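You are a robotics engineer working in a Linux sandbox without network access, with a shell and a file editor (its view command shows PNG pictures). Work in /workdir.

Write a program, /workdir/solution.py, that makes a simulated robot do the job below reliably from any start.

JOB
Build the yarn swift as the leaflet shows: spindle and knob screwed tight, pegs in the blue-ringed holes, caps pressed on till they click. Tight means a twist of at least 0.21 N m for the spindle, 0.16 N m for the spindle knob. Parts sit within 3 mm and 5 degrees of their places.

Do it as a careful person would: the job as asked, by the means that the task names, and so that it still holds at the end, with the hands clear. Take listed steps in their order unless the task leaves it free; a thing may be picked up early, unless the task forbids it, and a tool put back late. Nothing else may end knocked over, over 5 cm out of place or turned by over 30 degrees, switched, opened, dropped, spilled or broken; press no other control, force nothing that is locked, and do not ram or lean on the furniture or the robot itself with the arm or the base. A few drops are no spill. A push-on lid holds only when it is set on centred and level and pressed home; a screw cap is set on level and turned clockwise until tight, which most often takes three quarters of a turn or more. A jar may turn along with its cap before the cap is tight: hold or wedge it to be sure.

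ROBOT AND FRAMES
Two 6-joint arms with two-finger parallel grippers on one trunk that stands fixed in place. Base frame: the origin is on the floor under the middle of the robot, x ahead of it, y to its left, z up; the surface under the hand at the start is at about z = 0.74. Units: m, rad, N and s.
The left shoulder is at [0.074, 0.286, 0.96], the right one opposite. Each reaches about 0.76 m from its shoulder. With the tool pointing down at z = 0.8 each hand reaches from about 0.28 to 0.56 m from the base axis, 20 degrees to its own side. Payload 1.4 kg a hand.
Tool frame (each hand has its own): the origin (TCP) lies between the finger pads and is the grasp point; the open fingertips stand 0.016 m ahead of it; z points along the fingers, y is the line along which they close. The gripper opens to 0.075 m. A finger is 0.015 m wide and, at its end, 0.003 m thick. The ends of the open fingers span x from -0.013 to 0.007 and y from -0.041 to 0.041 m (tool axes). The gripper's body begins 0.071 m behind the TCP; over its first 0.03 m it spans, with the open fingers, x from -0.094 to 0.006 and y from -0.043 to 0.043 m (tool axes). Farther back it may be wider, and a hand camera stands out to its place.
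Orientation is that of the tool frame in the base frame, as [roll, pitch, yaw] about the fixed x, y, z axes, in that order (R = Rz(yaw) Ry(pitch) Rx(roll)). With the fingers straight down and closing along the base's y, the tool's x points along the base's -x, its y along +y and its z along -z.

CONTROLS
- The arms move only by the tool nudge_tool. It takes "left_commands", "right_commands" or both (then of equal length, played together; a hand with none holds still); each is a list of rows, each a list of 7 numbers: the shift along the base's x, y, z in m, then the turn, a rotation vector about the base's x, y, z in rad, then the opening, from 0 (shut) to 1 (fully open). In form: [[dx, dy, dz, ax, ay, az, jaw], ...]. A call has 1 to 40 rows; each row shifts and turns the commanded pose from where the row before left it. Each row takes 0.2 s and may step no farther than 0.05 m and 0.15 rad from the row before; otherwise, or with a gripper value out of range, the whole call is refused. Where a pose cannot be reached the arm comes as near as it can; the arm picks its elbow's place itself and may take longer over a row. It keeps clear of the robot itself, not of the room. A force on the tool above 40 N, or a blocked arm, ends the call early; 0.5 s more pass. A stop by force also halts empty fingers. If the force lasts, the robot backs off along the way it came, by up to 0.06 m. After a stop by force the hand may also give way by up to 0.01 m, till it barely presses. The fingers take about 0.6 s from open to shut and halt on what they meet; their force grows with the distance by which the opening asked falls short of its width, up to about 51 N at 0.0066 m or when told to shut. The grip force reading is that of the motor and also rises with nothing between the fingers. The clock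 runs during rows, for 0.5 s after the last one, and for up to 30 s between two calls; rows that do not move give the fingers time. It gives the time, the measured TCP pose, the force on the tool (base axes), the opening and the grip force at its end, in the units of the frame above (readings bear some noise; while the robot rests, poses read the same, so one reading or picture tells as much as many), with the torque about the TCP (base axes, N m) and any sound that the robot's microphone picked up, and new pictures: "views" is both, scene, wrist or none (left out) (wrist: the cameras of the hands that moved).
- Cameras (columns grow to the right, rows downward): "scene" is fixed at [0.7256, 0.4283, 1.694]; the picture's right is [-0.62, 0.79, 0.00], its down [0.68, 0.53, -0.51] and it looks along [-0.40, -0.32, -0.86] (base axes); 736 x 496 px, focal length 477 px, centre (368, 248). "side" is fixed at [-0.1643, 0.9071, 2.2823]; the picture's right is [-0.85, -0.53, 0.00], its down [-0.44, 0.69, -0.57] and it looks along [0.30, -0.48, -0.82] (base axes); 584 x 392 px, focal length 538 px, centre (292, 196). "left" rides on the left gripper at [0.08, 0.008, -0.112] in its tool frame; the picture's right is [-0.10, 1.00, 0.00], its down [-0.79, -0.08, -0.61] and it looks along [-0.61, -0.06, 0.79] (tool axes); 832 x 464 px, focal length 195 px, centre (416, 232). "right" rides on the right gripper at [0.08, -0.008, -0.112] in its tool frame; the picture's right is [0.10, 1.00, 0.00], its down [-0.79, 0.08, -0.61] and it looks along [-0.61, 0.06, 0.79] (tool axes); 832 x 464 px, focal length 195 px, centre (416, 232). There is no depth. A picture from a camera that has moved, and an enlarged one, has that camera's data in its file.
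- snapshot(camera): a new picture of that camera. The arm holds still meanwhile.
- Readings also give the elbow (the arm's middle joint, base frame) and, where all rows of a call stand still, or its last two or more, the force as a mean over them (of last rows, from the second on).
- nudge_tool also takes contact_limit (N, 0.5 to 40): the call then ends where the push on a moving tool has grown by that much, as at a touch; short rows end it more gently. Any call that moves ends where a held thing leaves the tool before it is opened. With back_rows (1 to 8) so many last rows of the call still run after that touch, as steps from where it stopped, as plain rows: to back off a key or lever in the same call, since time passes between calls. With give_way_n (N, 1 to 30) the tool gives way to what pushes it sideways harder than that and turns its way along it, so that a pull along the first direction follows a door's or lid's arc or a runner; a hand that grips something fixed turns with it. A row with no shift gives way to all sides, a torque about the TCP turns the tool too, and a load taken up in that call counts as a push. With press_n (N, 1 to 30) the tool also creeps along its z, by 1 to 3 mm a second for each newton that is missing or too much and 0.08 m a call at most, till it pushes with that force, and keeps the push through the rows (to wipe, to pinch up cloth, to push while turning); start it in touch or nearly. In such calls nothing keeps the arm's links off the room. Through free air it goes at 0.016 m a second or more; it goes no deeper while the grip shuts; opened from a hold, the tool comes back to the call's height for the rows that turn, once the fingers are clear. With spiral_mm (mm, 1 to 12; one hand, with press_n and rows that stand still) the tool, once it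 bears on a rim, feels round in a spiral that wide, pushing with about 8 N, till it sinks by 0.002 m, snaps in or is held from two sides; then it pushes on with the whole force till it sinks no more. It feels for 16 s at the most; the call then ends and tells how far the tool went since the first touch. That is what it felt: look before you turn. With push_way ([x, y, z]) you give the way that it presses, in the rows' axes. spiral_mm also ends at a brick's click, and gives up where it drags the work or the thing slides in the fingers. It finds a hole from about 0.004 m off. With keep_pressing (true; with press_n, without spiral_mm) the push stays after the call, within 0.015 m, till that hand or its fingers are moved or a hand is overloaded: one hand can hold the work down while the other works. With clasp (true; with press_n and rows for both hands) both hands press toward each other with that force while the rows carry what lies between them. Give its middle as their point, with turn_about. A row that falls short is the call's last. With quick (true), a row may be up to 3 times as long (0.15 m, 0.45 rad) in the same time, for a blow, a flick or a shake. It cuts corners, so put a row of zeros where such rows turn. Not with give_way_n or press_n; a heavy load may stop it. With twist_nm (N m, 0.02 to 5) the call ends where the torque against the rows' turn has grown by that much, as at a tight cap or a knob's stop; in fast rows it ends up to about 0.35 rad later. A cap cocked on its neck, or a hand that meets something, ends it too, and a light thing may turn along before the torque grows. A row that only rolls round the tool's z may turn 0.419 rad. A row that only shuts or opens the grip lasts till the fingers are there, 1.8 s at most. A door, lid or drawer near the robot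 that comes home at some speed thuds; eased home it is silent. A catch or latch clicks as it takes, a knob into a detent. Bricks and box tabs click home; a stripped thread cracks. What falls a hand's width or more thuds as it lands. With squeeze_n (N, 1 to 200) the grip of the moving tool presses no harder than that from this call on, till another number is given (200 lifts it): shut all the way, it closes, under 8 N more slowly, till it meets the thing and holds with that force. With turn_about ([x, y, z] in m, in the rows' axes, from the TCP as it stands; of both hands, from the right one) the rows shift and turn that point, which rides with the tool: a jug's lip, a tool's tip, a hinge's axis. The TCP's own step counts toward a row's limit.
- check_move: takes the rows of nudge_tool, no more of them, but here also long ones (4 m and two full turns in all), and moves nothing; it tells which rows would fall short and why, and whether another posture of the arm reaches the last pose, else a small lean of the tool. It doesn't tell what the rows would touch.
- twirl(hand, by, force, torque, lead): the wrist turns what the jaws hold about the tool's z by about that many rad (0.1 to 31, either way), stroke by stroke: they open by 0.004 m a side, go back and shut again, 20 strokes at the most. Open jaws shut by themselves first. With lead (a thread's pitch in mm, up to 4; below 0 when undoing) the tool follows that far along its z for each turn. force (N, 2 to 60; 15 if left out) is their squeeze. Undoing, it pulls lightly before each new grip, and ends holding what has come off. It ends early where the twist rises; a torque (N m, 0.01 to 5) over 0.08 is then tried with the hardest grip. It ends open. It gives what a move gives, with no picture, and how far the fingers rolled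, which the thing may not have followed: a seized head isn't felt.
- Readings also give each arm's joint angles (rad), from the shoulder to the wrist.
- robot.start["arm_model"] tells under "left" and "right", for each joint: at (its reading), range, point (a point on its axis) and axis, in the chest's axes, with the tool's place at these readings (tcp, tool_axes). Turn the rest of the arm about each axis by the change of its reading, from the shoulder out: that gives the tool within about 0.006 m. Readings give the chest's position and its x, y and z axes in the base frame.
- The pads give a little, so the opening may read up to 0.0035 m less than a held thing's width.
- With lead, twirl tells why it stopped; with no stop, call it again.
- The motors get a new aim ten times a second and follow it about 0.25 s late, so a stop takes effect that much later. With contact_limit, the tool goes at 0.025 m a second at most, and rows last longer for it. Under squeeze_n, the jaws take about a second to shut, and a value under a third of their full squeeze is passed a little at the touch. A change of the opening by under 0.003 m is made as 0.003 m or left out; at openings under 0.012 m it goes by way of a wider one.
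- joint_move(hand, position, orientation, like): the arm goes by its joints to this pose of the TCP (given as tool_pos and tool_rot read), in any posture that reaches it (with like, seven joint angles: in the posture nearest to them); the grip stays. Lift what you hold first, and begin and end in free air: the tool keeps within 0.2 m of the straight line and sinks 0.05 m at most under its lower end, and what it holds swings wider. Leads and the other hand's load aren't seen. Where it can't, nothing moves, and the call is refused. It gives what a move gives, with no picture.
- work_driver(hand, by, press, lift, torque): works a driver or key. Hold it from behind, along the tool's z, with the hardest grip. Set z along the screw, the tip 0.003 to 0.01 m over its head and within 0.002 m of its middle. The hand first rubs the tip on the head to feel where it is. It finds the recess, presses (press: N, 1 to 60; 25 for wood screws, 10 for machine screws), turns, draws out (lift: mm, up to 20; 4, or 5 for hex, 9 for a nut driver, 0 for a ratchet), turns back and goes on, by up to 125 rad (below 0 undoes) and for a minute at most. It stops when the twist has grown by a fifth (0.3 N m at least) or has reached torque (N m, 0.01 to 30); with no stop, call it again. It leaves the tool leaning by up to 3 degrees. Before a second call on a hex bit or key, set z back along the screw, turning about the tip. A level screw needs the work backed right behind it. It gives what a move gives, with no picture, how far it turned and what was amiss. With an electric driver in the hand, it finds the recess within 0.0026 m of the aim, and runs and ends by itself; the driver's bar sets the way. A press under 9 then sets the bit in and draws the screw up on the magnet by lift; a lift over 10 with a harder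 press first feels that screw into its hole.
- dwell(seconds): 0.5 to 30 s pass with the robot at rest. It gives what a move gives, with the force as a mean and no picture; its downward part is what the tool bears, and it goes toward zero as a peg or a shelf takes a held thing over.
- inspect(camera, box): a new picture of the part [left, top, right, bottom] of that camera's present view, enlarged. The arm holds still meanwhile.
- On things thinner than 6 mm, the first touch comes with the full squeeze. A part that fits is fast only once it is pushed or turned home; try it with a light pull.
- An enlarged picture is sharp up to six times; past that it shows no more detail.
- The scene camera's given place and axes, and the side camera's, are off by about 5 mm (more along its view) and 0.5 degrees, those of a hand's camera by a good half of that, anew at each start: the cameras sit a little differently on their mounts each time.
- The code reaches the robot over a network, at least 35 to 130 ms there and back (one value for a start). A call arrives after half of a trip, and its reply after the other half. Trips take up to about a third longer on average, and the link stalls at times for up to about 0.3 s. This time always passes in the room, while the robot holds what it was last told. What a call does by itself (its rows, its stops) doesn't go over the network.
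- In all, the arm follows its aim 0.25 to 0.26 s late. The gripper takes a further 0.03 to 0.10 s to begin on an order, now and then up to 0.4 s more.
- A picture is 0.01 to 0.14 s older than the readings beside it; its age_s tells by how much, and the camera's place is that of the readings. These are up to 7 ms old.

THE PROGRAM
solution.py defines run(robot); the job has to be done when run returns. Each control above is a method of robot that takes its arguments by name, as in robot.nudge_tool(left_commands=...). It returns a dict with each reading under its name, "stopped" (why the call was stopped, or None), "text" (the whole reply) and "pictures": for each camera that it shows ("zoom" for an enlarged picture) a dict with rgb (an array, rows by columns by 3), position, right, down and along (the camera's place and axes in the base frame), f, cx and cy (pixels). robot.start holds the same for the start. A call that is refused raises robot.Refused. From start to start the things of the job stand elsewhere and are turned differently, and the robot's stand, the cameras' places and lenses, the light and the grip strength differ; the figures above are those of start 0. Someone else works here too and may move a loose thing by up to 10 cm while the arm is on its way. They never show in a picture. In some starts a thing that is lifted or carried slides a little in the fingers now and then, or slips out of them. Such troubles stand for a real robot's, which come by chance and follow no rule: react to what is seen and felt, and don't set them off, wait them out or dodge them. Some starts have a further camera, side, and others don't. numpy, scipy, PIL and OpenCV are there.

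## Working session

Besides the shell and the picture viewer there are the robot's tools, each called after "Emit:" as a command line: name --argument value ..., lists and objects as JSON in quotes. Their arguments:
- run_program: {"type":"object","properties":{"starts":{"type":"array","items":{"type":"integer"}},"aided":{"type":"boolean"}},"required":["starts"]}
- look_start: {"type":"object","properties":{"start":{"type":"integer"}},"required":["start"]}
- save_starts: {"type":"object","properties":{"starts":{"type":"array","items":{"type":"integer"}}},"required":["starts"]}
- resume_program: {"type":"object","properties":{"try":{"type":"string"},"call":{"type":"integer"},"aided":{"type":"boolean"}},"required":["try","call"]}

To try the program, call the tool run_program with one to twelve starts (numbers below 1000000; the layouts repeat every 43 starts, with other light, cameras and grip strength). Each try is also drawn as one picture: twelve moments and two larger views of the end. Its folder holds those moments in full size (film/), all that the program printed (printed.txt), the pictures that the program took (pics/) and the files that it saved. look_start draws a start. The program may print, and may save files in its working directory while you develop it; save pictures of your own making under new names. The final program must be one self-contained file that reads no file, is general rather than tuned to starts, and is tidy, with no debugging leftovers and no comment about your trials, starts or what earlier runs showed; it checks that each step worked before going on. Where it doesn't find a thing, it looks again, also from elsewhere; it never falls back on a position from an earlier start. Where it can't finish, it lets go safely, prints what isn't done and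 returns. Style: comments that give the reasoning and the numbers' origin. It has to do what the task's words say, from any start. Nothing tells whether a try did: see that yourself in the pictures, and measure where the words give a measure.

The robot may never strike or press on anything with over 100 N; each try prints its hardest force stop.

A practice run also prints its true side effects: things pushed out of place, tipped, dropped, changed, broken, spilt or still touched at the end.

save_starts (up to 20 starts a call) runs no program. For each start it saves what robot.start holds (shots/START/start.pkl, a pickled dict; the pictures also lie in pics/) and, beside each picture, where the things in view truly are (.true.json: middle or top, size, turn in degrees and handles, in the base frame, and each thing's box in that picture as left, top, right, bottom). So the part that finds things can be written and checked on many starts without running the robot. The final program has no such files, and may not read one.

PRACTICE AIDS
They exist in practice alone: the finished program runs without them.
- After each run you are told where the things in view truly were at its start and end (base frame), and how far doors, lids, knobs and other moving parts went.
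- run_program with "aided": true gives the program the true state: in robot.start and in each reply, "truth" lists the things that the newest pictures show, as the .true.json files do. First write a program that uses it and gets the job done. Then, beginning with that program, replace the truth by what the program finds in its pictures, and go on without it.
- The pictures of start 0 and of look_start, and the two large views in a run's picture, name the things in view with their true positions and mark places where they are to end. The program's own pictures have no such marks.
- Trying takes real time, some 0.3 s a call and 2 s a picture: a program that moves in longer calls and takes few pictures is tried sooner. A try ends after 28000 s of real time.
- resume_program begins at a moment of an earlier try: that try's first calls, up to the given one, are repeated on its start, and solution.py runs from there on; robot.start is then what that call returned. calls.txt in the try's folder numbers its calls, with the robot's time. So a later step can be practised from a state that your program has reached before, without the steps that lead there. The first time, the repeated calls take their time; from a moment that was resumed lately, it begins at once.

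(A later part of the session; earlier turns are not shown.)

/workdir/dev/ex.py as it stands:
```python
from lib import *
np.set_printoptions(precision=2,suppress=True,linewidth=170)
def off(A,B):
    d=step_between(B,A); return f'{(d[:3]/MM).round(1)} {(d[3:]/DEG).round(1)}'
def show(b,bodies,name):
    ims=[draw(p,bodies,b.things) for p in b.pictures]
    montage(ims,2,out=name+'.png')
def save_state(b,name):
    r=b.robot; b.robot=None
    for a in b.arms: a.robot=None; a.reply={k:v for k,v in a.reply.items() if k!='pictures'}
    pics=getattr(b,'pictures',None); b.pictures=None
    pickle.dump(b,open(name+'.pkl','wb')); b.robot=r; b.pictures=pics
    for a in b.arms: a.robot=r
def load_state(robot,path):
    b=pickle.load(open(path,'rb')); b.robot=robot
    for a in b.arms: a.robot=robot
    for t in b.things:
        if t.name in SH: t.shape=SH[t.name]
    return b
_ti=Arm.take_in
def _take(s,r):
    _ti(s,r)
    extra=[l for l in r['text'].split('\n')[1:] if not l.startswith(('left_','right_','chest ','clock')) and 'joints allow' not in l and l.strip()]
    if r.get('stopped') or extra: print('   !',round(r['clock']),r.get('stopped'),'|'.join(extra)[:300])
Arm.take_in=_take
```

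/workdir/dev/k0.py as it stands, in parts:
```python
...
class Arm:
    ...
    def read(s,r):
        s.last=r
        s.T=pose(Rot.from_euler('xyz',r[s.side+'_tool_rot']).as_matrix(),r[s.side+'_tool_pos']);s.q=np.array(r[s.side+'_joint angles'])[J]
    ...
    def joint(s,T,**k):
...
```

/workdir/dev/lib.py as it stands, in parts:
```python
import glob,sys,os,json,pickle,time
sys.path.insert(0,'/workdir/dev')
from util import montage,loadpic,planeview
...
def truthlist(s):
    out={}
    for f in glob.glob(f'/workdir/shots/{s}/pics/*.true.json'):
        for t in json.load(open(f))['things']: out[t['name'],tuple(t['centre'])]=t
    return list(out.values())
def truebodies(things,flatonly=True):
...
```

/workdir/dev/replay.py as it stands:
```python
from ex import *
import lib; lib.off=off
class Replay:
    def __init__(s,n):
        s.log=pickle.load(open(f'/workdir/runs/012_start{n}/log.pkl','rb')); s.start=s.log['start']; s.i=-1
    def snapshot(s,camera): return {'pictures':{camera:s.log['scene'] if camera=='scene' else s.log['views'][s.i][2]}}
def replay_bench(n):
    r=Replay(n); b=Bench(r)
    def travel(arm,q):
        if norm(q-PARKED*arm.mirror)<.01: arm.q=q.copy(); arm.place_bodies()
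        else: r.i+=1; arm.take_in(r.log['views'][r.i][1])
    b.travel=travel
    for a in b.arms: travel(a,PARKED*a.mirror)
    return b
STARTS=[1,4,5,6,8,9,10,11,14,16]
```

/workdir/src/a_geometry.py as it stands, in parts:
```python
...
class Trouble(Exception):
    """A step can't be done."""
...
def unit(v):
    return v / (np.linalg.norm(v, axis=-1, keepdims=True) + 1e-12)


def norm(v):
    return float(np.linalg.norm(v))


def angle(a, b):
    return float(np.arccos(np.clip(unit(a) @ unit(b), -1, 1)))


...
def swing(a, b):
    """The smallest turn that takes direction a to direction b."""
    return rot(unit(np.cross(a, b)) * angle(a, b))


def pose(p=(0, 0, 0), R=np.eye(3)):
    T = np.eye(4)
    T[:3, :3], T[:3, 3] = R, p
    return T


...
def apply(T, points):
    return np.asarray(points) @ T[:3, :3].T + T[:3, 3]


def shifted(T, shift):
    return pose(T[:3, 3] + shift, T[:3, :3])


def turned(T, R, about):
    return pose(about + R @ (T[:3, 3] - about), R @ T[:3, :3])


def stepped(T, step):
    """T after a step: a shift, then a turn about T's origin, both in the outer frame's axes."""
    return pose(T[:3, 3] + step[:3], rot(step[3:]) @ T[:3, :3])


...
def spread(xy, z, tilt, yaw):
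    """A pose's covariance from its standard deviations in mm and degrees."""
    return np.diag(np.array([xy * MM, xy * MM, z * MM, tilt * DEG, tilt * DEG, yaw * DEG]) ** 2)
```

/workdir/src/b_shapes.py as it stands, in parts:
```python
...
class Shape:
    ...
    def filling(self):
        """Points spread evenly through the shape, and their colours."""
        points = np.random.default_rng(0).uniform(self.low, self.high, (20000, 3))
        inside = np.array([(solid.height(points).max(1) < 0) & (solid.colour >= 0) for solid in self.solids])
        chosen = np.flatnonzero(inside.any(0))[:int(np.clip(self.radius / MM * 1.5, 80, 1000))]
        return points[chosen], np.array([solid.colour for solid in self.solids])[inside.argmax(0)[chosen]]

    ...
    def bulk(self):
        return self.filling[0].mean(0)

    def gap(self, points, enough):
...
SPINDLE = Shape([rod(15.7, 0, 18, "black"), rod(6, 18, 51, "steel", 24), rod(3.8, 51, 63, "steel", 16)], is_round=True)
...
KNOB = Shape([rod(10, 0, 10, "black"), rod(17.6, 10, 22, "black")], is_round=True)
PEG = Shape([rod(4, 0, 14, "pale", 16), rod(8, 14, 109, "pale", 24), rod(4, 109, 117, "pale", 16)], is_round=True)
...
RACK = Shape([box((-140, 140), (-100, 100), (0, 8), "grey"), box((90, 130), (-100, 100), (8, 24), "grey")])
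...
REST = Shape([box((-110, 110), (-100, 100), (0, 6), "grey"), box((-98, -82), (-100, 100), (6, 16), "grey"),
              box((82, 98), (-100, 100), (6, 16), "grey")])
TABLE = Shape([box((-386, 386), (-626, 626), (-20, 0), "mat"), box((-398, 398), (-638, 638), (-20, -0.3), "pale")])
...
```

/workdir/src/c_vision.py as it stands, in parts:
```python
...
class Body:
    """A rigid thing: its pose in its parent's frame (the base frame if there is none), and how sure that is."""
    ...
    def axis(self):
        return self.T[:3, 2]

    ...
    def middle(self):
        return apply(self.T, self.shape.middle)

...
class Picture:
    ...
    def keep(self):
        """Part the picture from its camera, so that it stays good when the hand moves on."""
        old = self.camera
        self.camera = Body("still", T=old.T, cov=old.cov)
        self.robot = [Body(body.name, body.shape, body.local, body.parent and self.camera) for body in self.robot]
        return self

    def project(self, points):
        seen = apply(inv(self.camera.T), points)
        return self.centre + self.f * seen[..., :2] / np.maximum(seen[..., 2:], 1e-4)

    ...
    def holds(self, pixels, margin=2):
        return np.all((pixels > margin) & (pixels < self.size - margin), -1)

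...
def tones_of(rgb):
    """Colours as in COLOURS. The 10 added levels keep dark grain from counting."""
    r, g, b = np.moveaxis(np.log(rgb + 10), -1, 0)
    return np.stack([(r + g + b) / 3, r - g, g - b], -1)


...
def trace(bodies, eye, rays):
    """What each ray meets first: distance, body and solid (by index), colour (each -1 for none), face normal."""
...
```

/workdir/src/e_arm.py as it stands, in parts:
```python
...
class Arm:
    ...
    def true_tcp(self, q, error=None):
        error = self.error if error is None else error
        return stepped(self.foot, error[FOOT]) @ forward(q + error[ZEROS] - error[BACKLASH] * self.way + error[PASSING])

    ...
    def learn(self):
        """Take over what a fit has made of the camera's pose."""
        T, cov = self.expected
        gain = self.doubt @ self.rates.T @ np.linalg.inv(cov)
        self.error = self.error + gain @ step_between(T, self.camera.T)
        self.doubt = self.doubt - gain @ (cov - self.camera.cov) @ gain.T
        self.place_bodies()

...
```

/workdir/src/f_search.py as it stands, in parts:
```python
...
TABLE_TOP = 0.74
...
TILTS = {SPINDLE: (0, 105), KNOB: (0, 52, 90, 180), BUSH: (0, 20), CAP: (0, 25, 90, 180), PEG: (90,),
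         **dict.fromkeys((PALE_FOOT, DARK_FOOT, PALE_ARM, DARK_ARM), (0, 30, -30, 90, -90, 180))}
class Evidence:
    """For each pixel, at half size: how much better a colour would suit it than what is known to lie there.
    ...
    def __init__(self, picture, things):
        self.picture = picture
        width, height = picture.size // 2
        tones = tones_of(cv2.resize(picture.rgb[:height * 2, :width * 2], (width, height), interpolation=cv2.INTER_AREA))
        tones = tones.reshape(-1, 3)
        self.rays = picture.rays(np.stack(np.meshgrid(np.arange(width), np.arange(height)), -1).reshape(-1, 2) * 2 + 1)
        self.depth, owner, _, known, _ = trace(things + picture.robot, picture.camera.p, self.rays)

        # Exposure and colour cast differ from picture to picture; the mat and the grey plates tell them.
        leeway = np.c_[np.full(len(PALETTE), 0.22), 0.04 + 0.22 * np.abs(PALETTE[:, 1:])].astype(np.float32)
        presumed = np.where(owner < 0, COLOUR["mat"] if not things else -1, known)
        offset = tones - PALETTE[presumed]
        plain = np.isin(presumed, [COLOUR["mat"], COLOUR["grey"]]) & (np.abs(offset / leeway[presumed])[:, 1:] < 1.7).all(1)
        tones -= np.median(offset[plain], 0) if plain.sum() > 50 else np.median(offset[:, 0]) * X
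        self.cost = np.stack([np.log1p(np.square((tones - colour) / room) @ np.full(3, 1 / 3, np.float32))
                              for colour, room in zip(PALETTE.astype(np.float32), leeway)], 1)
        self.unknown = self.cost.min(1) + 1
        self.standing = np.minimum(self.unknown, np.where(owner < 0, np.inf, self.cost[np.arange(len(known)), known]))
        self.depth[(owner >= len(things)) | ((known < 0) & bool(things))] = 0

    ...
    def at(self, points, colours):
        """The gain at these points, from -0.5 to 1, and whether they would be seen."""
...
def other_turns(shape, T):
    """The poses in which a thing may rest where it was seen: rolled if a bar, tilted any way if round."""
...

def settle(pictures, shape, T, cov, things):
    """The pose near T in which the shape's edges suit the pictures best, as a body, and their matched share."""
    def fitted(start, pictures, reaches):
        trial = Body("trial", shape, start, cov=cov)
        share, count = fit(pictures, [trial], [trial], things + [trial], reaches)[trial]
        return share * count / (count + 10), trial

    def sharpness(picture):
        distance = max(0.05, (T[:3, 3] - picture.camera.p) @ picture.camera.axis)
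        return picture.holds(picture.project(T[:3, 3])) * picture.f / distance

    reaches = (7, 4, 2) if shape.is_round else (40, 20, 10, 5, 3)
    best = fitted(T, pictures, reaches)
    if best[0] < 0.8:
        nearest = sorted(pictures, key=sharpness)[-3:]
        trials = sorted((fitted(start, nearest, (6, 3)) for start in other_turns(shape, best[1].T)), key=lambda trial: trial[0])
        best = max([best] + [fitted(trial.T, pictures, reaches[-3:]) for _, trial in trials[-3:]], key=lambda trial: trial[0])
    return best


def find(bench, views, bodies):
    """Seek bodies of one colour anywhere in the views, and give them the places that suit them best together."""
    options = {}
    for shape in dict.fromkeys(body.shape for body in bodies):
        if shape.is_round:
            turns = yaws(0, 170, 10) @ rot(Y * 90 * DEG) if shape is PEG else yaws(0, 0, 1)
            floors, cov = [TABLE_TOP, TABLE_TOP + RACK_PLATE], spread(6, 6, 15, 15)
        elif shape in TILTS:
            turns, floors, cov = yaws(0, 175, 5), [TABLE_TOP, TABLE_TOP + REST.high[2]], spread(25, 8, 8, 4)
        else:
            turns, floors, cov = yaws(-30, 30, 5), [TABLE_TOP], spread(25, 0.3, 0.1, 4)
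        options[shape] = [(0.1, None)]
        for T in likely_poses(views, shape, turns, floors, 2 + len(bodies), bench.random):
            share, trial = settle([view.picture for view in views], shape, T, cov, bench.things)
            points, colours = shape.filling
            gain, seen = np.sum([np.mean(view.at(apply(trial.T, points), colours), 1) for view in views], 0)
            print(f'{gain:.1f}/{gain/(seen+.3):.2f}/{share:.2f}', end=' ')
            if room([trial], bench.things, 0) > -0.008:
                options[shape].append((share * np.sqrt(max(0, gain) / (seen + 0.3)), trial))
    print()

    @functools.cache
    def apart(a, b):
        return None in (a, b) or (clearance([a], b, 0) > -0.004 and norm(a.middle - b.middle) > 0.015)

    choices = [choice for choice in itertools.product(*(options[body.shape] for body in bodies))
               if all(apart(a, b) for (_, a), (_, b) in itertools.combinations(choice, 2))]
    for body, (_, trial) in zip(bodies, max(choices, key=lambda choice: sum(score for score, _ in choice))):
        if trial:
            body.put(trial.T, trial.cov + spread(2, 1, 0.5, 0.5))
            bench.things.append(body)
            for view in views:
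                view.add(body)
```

View /tmp/m.png

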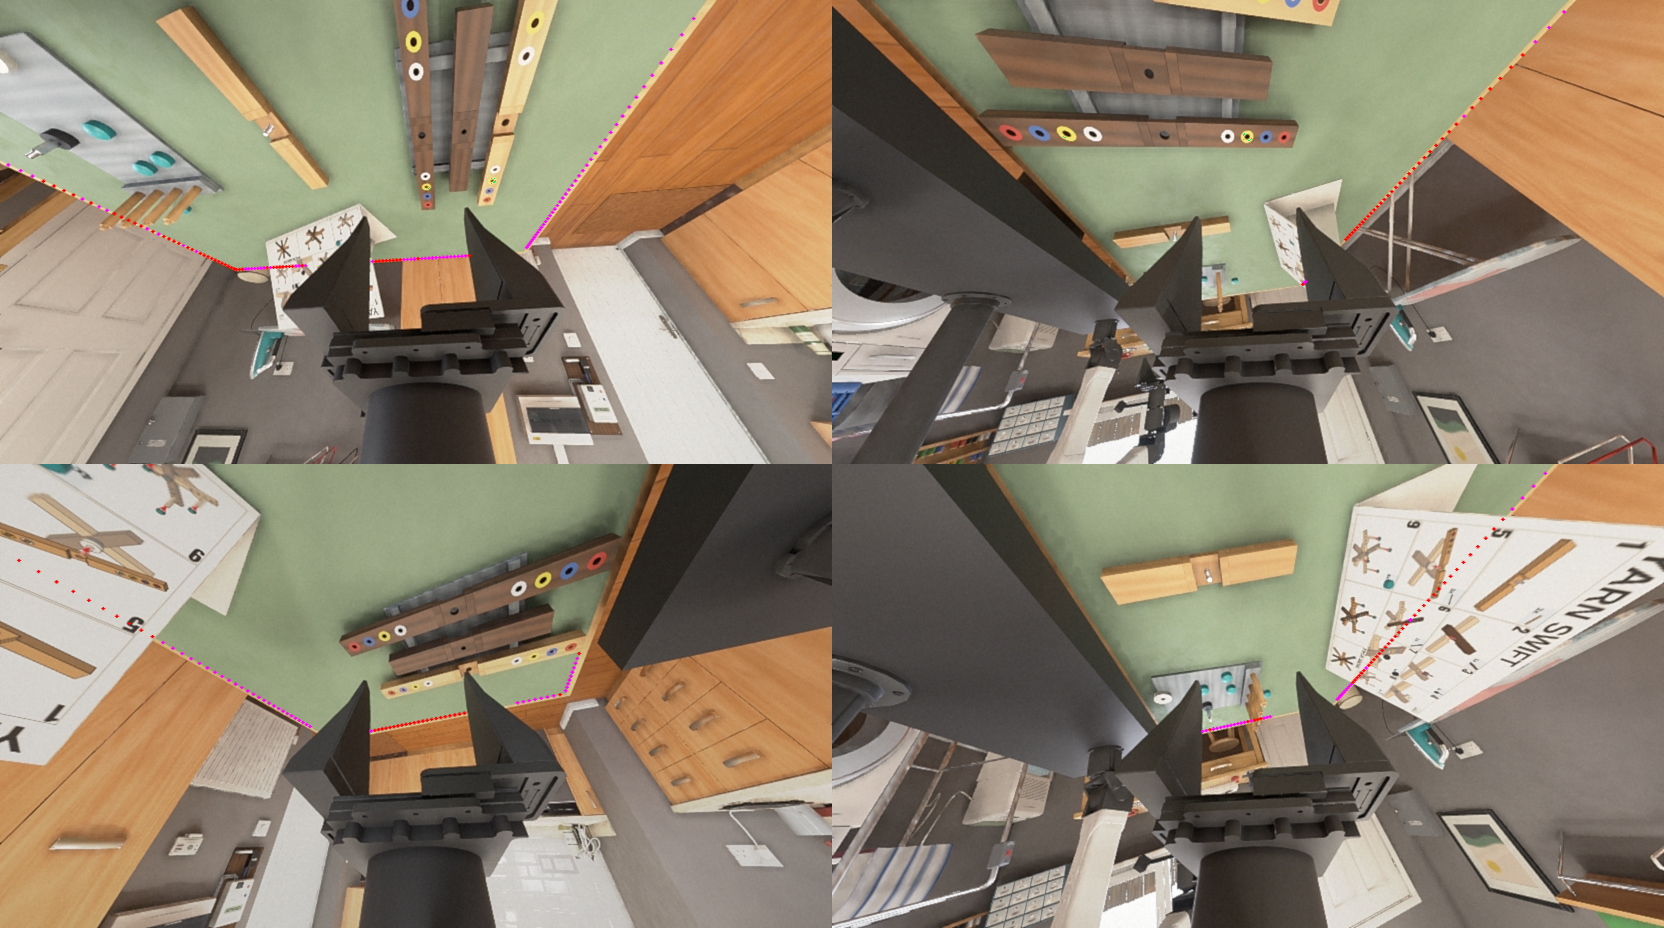

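```bash
cd /workdir; python - <<'E'
s=open('src/f_search.py').read()
s=s.replace('''        tones -= np.median(offset[plain], 0) if plain.sum() > 50 else np.median(offset[:, 0]) * X
        self.cost = np.stack([np.log1p(np.square((tones - colour) / room) @ np.full(3, 1 / 3, np.float32))
                              for colour, room in zip(PALETTE.astype(np.float32), leeway)], 1)
''','''        palette = PALETTE + (np.median(offset[plain], 0) if plain.sum() > 50 else np.median(offset[:, 0]) * X)
        burnt_out = tones_of(np.full(3, 255))
        palette[palette[:, 0] > burnt_out[0]] = burnt_out
        self.cost = np.stack([np.log1p(np.square((tones - colour) / room) @ np.full(3, 1 / 3, np.float32))
                              for colour, room in zip(palette.astype(np.float32), leeway)], 1)
''')
s=s.replace('''        share, count = fit(pictures, [trial], [trial], things + [trial], reaches)[trial]
        return share * count / (count + 10), trial
''','''        share, count = fit(pictures, [trial], [trial], things + [trial], reaches)[trial]
        # Few edges prove little, and a part seldom lies on its side or its back.
        seldom = angle(trial.axis, Z) > 60 * DEG and shape not in (SPINDLE, KNOB, PEG)
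        return share * count / (count + 10) * (0.75 if seldom else 1), trial
''').replace("if best[0] < 0.8:","if best[0] < (0.8 if shape.is_round else 0.6):")
s=s.replace("""            print(f'{gain:.1f}/{gain/(seen+.3):.2f}/{share:.2f}', end=' ')
            if room([trial], bench.things, 0) > -0.008:""","""            if room([trial], [body for body in bench.things if body.shape is not TABLE], 0) > -0.01:""").replace("    print()\n","")
open('src/f_search.py','w').write(s)
E
cat > src/h_survey.py <<'E'


# ---------------------------------------------------------------- the survey

# Readings of the left arm (the right one mirrors them): folded out of the way, and four views that
# cover its half of the table from 0.2 m above the pegs and turn every joint.
PARKED = np.array([1.0, -0.25, 2.0, 1.25, 0, 0])
VIEWS = np.array([[0.0, -0.25, 1.85, 1.2, 0, 0], [0.15, 0.3, 1.45, 1.2, 0.3, 1.5],
                  [-0.2, 0.25, 1.55, 1.25, -0.3, -1.5], [-0.8, 0.0, 1.75, 0.9, 0, 0.6]])


class Kit:
    """The parts of the swift, and the other things on the table."""

    def __init__(self):
        self.pale_foot, self.dark_foot = Body("pale foot", PALE_FOOT), Body("dark foot", DARK_FOOT)
        self.pale_arm, self.dark_arm = Body("pale arm", PALE_ARM), Body("dark arm", DARK_ARM)
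        self.spindle, self.bush, self.knob = Body("spindle", SPINDLE), Body("bush", BUSH), Body("knob", KNOB)
        self.pegs, self.caps = [Body("peg", PEG) for _ in range(4)], [Body("cap", CAP) for _ in range(4)]
        self.rack, self.rest, self.leaflet = Body("rack", FULL_RACK), Body("rest", REST), Body("leaflet", LEAFLET)


def park(bench, arm):
    if norm(arm.q - PARKED * arm.mirror) > 0.05:
        bench.travel(arm, PARKED * arm.mirror)


def find_table(picture):
    """The table lies where its mat takes in the most green, counted in squares of a centimetre."""
    grid = np.stack(np.meshgrid(np.arange(0, 1.4, 0.01), np.arange(-1.2, 1.2, 0.01), TABLE_TOP), -1)[:, :, 0]
    green = Evidence(picture, []).at(grid, COLOUR["mat"])[0].clip(-0.15)
    taken_in = cv2.boxFilter(green, -1, tuple(np.round(TABLE.solids[0].corners.max(0)[:2] * 200).astype(int)),
                             borderType=cv2.BORDER_CONSTANT)
    table = Body("table", TABLE, pose(grid.reshape(-1, 3)[taken_in.argmax()]), cov=spread(20, 0.3, 0.02, 0.5))
    if fit([picture], [table], [table, picture.camera], [table], (30, 15, 8, 4, 2))[table][0] < 0.3:
        raise Trouble("the table's edges weren't found")
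    return table


def tour(bench, arm, views, reaches):
    """Take a picture at each view and learn the arm's errors from it. Returns them, placed by all that was learnt."""
    stills = []
    for view in views:
        bench.travel(arm, view * arm.mirror)
        picture = bench.picture(arm.side)
        fit([picture], bench.things, [arm.camera], bench.things, reaches[2 * bool(stills):])
        arm.learn()
        stills.append((arm.q, picture.keep()))
    for q, picture in stills:
        picture.camera.put(arm.true_tcp(q) @ stepped(arm.mount, arm.error[MOUNT]), spread(4, 4, 0.6, 0.6))
    park(bench, arm)
    return [picture for _, picture in stills]


def other_views(bench, arm):
    return tour(bench, arm, VIEWS[1:] + bench.random.uniform(-0.15, 0.15, (3, 6)) * [2, 0.5, 0.5, 1, 1, 2], (12, 8, 5, 3, 2))


def find_groups(bench, pictures, groups, least):
    """Find what is missing of these groups, then fit all things and cameras together and drop the poor matches."""
    views = [Evidence(picture, bench.things) for picture in pictures]
    for group in groups:
        find(bench, views, [body for body in group if body not in bench.things])
    found = [body for group in groups for body in group if body in bench.things]
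    for picture in pictures:
        picture.camera.cov = spread(4, 4, 0.6, 0.6)
    matches = fit(pictures, bench.things, found + [picture.camera for picture in pictures], bench.things, (8, 5, 3, 2))
    print(' '.join(f'{b.name} {matches[b][0]:.2f}' for b in found))
    for body in found:
        if matches[body][0] < least:
            bench.things.remove(body)
    return [body for group in groups for body in group if body not in bench.things]


def survey(bench, kit):
    """The table, as the scene camera sees it, is the frame in which all else is measured."""
    for arm in bench.arms:
        park(bench, arm)
    pictures = [bench.picture("scene")]
    bench.things.append(find_table(pictures[0]))
    for arm in bench.arms:
        pictures += tour(bench, arm, VIEWS, (80, 50, 30, 15, 8, 4, 2))

    def find_all(groups, needless=()):
        # The second round has better placed cameras; the later ones have new views as well.
        for number, least in enumerate((0.7, 0.6, 0.5, 0.35)):
            if number > 1:
                pictures.extend(picture for arm in bench.arms for picture in other_views(bench, arm))
            missing = [body for body in find_groups(bench, pictures, groups, least) if not number or body not in needless]
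            if not missing:
                return
        raise Trouble(f"the {missing[0].name} wasn't found")

    find_all([[kit.leaflet], [kit.rack], [kit.pale_foot, kit.pale_arm], [kit.dark_foot, kit.dark_arm], [kit.rest]], [kit.rest])
    kit.rack.shape = RACK
    for peg, hole in zip(kit.pegs, RACK_HOLES):
        peg.put(kit.rack.T @ pose(hole), spread(2, 1, 2, 2))
    bench.things += kit.pegs
    find_all([kit.caps, [kit.bush], [kit.spindle, kit.knob]])
E
python - <<'E'
s=open('/workdir/dev/ex.py').read()
s+='''
NAMES={'pale foot':'pale swift foot','dark foot':'dark swift foot','pale arm':'pale swift arm','dark arm':'dark swift arm','spindle':'spindle','bush':'nylon bush','knob':'spindle knob','peg':'skein peg','cap':'peg cap','rack':'peg rack','rest':'bar rest'}
def report(b,s,lim=4):
    TL=truthlist(s%43)
    if not TL: return
    TB={t.name:t for t in truebodies(TL)}; sh=b.things[0].p-TB['bar rest'].p-[.16,-.335,0]
    for x in b.things[1:]:
        tr=[t for t in TL if t['name']==NAMES.get(x.name)]
        if not tr: continue
        t=min(tr,key=lambda t:norm(x.middle-sh-t['centre'])); e=(x.middle-sh-t['centre'])*1000; ti=angle(x.axis,Z)/DEG
        if norm(e)>lim or abs(ti-t['tilt'])>8: print(f"[{x.name} {e.round().astype(int)} {ti:.0f}/{t['tilt']}]",end=' ')
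    print('things',len(b.things))
'''
open('/workdir/dev/ex.py','w').write(s)
E
cat > /tmp/t.py <<'E'
import sys; sys.path.insert(0,'/workdir/dev')
from replay import *
lib.other_views=lambda b,a:print('OTHER VIEWS') or []
for s in eval(sys.argv[1]):
    t0=time.time(); b=replay_bench(s); k=Kit()
    try: survey(b,k)
    except Trouble as e: print('TROUBLE',e)
    print(s,round(time.time()-t0),end=' '); report(b,s); b.kit=k; del b.travel; save_state(b,f'/tmp/sv{s}')
E
export OMP_NUM_THREADS=1 OPENBLAS_NUM_THREADS=1; (python /tmp/t.py "[1,4,5,6,8]" > /tmp/o1 2>&1 & python /tmp/t.py "[9,10,11,14,16]" > /tmp/o2 2>&1; wait); cat /tmp/o1 /tmp/o2
```

```text
leaflet 0.97 rack 0.84 pale foot 0.97 pale arm 0.69 dark foot 0.88 dark arm 0.72 rest 0.88
leaflet 0.97 rack 0.84 pale foot 0.97 pale arm 0.69 dark foot 0.88 dark arm 0.72 rest 0.87
cap 0.87 cap 0.86 cap 0.80 cap 0.85 bush 0.83 spindle 0.82 knob 1.00
1 37 [cap [-2  1 -1] 17/0] [cap [-1  1 -1] 10/0] [cap [-1  0  0] 30/21] [cap [-2  0 -1] 10/0] things 19
leaflet 0.77 rack 0.89 pale foot 0.98 pale arm 0.81 dark foot 0.94 dark arm 0.77 rest 0.87
cap 0.88 cap 0.92 cap 0.90 cap 0.78 bush 0.94 spindle 0.55 knob 0.99
cap 0.88 cap 0.93 cap 0.90 cap 0.78 bush 0.94 spindle 0.54 knob 0.99
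OTHER VIEWS
OTHER VIEWS
cap 0.91 cap 0.93 cap 0.90 cap 0.74 bush 0.94 spindle 0.59 knob 0.99
4 45 [cap [ 1 -1  0] 13/0] [cap [ 0 -1  1] 14/0] [knob [ 1 -2 -1] 8/0] [spindle [ 23 -35  -1] 109/105] things 19
leaflet 0.94 rack 0.89 pale foot 0.95 pale arm 0.70 dark foot 0.84 dark arm 0.76 rest 0.85
leaflet 0.94 rack 0.90 pale foot 0.96 pale arm 0.69 dark foot 0.84 dark arm 0.76 rest 0.87
cap 0.83 cap 0.88 cap 0.85 cap 0.85 bush 0.91 spindle 0.85 knob 0.95
5 38 [cap [ 1 -2 -1] 24/0] [cap [0 0 1] 20/0] [cap [ 0 -1 -2] 10/0] things 19
leaflet 0.95 rack 0.86 pale foot 0.95 pale arm 0.78 dark foot 0.92 dark arm 0.76 rest 0.26
leaflet 0.96 rack 0.86 pale foot 0.95 pale arm 0.79 dark foot 0.92 dark arm 0.78 rest 0.87
cap 0.82 cap 0.84 cap 0.84 cap 0.89 bush 0.87 spindle 0.66 knob 0.93
cap 0.84 cap 0.86 cap 0.81 cap 0.91 bush 0.88 spindle 0.63 knob 0.90
6 36 [cap [ 0 -1 -2] 14/0] [cap [ 0 -1 -2] 17/0] [cap [ 1 -3  0] 30/0] [cap [ 0 -1  2] 22/0] things 19
leaflet 0.93 rack 0.81 pale foot 0.86 pale arm 0.69 dark foot 0.90 dark arm 0.75 rest 0.87
leaflet 0.93 rack 0.81 pale foot 0.86 pale arm 0.68 dark foot 0.90 dark arm 0.74 rest 0.88
cap 0.85 cap 0.91 cap 0.80 cap 0.59 bush 0.88 spindle 0.77 knob 0.88
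cap 0.83 cap 0.88 cap 0.82 cap 0.61 bush 0.88 spindle 0.77 knob 0.85
8 38 [cap [ 1 -2  1] 23/0] [cap [-1  1 -1] 20/0] [cap [-1  1 -1] 27/0] things 19
leaflet 0.97 rack 0.86 pale foot 0.94 pale arm 0.78 dark foot 0.90 dark arm 0.77 rest 0.76
cap 0.80 cap 0.92 cap 0.74 cap 0.74 bush 0.92 spindle 0.49 knob 0.93
cap 0.80 cap 0.93 cap 0.78 cap 0.75 bush 0.91 spindle 0.43 knob 0.94
OTHER VIEWS
OTHER VIEWS
cap 0.80 cap 0.89 cap 0.76 cap 0.74 bush 0.91 spindle 0.75 knob 0.94
9 44 [cap [ 0 -1 -1] 10/0] [cap [1 0 1] 24/0] [cap [-1 -1 -1] 12/0] [cap [-1  0 -1] 18/0] things 19
leaflet 0.98 rack 0.91 pale foot 0.96 pale arm 0.71 dark foot 0.69 dark arm 0.76 rest 0.91
leaflet 0.98 rack 0.90 pale foot 0.98 pale arm 0.71 dark foot 0.88 dark arm 0.77 rest 0.90
cap 0.91 cap 0.88 cap 0.90 cap 0.92 bush 0.97 spindle 0.84 knob 0.99
10 43 [cap [-1  0  0] 9/0] [cap [-1 -1  0] 9/0] [cap [-1  0  0] 13/0] [cap [ 1 -1  1] 27/0] things 19
leaflet 0.98 rack 0.86 pale foot 0.93 pale arm 0.69 dark foot 0.87 dark arm 0.74 rest 0.88
leaflet 0.98 rack 0.86 pale foot 0.94 pale arm 0.69 dark foot 0.87 dark arm 0.74 rest 0.88
cap 0.88 cap 0.89 cap 0.85 cap 0.88 bush 0.90 spindle 0.42 knob 0.99
cap 0.85 cap 0.87 cap 0.84 cap 0.88 bush 0.89 spindle 0.75 knob 1.00
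11 45 [cap [-1 -1  1] 16/0] things 19
leaflet 0.96 rack 0.92 pale foot 0.95 pale arm 0.65 dark foot 0.76 dark arm 0.66 rest 0.83
leaflet 0.97 rack 0.92 pale foot 0.95 pale arm 0.65 dark foot 0.77 dark arm 0.67 rest 0.83
cap 0.86 cap 0.87 cap 0.89 cap 0.89 bush 0.94 spindle 0.77 knob 1.00
14 34 [cap [-1 -1  1] 14/0] [cap [ 0 -2  1] 14/0] [cap [ 0 -1  1] 23/0] things 19
leaflet 0.90 rack 0.91 pale foot 0.97 pale arm 0.80 dark foot 0.94 dark arm 0.76 rest 0.95
cap 0.90 cap 0.88 cap 0.84 cap 0.91 bush 0.89 spindle 0.41 knob 0.99
cap 0.89 cap 0.89 cap 0.82 cap 0.90 bush 0.90 spindle 0.91 knob 0.99
16 35 [cap [-1  1  0] 11/0] [cap [-1  0  1] 13/0] things 19
```

```bash
cd /workdir; python - <<'E'
s=open('src/b_shapes.py').read()
s=s.replace('''        return self.filling[0].mean(0)
''','''        """The middle of what has the main colour."""
        points, colours = self.filling
        return points[colours == np.bincount(colours).argmax()].mean(0)
''')
open('src/b_shapes.py','w').write(s)
s=open('src/f_search.py').read()
a=s.index('def settle(');b=s.index('def find(')
s=s[:a]+'''def laid_flat(body, things):
    """The body's pose if it lay flat on what is under it, or None if that wouldn't bear it all round its middle."""
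    if 40 * DEG < angle(body.axis, Z) < 140 * DEG:
        return None
    T = turned(body.T, swing(body.axis, Z * np.sign(body.axis[2])), body.middle)
    points = apply(T, body.shape.points)
    points = points[points[:, 2] < points[:, 2].min() + 0.1 * MM]
    eye = body.middle + 10 * Z
    floors = eye[2] - trace([thing for thing in things if thing.shape in (TABLE, RACK, REST)], eye, unit(points - eye))[0]
    floors += np.linalg.norm(points - eye, axis=1) - (eye[2] - points[:, 2])
    borne = (points - body.middle)[floors > floors.max() - 1 * MM]
    around = np.sort(np.arctan2(borne[:, 1], borne[:, 0]))
    if len(around) and np.diff(around, append=around[0] + 2 * np.pi).max() < 178 * DEG:
        return shifted(T, Z * (floors.max() - points[0, 2]))


def settle(pictures, shape, T, cov, things):
    """The pose near T in which the shape's edges suit the pictures best: their matched share, and a body there."""
    def fitted(start, pictures, reaches, cov=cov):
        trial = Body("trial", shape, start, cov=cov)
        share, count = fit(pictures, [trial], [trial], things + [trial], reaches)[trial]
        # Few edges prove little, and a part seldom lies on its side or its back.
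        seldom = angle(trial.axis, Z) > 60 * DEG and shape not in (SPINDLE, KNOB, PEG)
        return share * count / (count + 10) * (0.75 if seldom else 1), trial

    def sharpness(picture):
        distance = max(0.05, (T[:3, 3] - picture.camera.p) @ picture.camera.axis)
        return picture.holds(picture.project(T[:3, 3])) * picture.f / distance

    def share(trial):
        return trial[0]

    reaches = (8, 4, 2, 1) if shape.is_round else (40, 20, 10, 5, 2)
    best = fitted(T, pictures, reaches)
    if best[0] < (0.75 if shape.is_round else 0.6):
        nearest = sorted(pictures, key=sharpness)[-3:]
        starts = other_turns(shape, T if shape.is_round else best[1].T)
        trials = sorted((fitted(start, nearest, (8, 4)) for start in starts), key=share)
        best = max([best] + [fitted(trial.T, pictures, reaches[-4:]) for _, trial in trials[-4:]], key=share)
    level = laid_flat(best[1], things) if shape in TILTS else None
    if level is not None:
        trial = fitted(level, pictures, reaches[-3:], spread(5, 0.7, 0.3, 3))
        best = trial if trial[0] > best[0] - 0.12 else best
    return best


'''+s[b:]
s=s.replace("trial.cov + spread(2, 1, 0.5, 0.5)","trial.cov + spread(2, 0.5, 0.2, 0.5)")
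open('src/f_search.py','w').write(s)
s=open('src/h_survey.py').read()
s=s.replace("enumerate((0.7, 0.6, 0.5, 0.35))","enumerate((0.64, 0.6, 0.5, 0.35))")
open('src/h_survey.py','w').write(s)
E
export OMP_NUM_THREADS=1 OPENBLAS_NUM_THREADS=1; (python /tmp/t.py "[1,4,5,6,8]" > /tmp/o1 2>&1 & python /tmp/t.py "[9,10,11,14,16]" > /tmp/o2 2>&1; wait); cat /tmp/o1 /tmp/o2
```

```text
leaflet 0.97 rack 0.84 pale foot 0.97 pale arm 0.70 dark foot 0.88 dark arm 0.73 rest 0.82
cap 0.95 cap 0.82 cap 0.83 cap 0.81 bush 0.80 spindle 0.81 knob 0.99
1 41 [cap [-1 -1 -1] 31/21] things 19
leaflet 0.95 rack 0.89 pale foot 0.98 pale arm 0.81 dark foot 0.95 dark arm 0.77 rest 0.88
cap 0.87 cap 0.82 cap 0.88 cap 0.91 bush 0.82 spindle 0.84 knob 0.97
4 37 [bush [ 0 -1  1] 11/19] things 19
leaflet 0.93 rack 0.89 pale foot 0.93 pale arm 0.69 dark foot 0.84 dark arm 0.75 rest 0.86
cap 0.92 cap 0.85 cap 0.86 cap 0.92 bush 0.91 spindle 0.85 knob 0.94
5 40 things 19
leaflet 0.84 rack 0.87 pale foot 0.97 pale arm 0.79 dark foot 0.91 dark arm 0.74 rest 0.25
leaflet 0.94 rack 0.86 pale foot 0.95 pale arm 0.80 dark foot 0.92 dark arm 0.76 rest 0.88
cap 0.83 cap 0.84 cap 0.73 cap 0.87 bush 0.85 spindle 0.60 knob 0.95
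cap 0.85 cap 0.84 cap 0.75 cap 0.87 bush 0.84 spindle 0.71 knob 0.94
6 48 [cap [ 0 -1 -3] 17/0] [cap [ 3 -1 -2] 47/0] things 19
leaflet 0.90 rack 0.81 pale foot 0.84 pale arm 0.69 dark arm 0.71
leaflet 0.92 rack 0.81 pale foot 0.85 pale arm 0.69 dark foot 0.90 dark arm 0.74 rest 0.87
cap 0.75 cap 0.80 cap 0.57 cap 0.85 bush 0.92 spindle 0.77 knob 0.92
cap 0.75 cap 0.82 cap 0.64 cap 0.85 bush 0.91 spindle 0.77 knob 0.93
8 51 [cap [-1  1 -1] 22/0] things 19
leaflet 0.96 rack 0.87 pale foot 0.95 pale arm 0.75 dark foot 0.88 dark arm 0.77 rest 0.76
cap 0.86 cap 0.89 cap 0.73 cap 0.76 bush 0.89 spindle 0.85 knob 0.95
9 42 [cap [2 0 0] 24/0] things 19
leaflet 0.97 rack 0.92 pale foot 0.97 pale arm 0.70 dark foot 0.73 dark arm 0.74 rest 0.87
cap 0.88 cap 0.89 cap 0.82 cap 0.92 bush 0.93 spindle 0.86 knob 0.98
10 42 [dark foot [-4  0  3] 7/0] things 19
leaflet 0.98 rack 0.86 pale foot 0.94 pale arm 0.69 dark foot 0.84 dark arm 0.73 rest 0.85
cap 0.86 cap 0.83 cap 0.88 cap 0.85 bush 0.92 spindle 0.79 knob 1.00
11 43 things 19
leaflet 0.96 rack 0.93 pale foot 0.95 pale arm 0.67 dark foot 0.76 dark arm 0.66 rest 0.78
cap 0.88 cap 0.89 cap 0.85 cap 0.86 bush 0.97 spindle 0.80 knob 1.00
14 39 things 19
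leaflet 0.90 rack 0.93 pale foot 0.96 pale arm 0.80 dark foot 0.94 dark arm 0.75 rest 0.94
cap 0.89 cap 0.92 cap 0.90 cap 0.90 bush 0.90 spindle 0.92 knob 0.99
16 38 [cap [-1  0  0] 10/0] things 19
```

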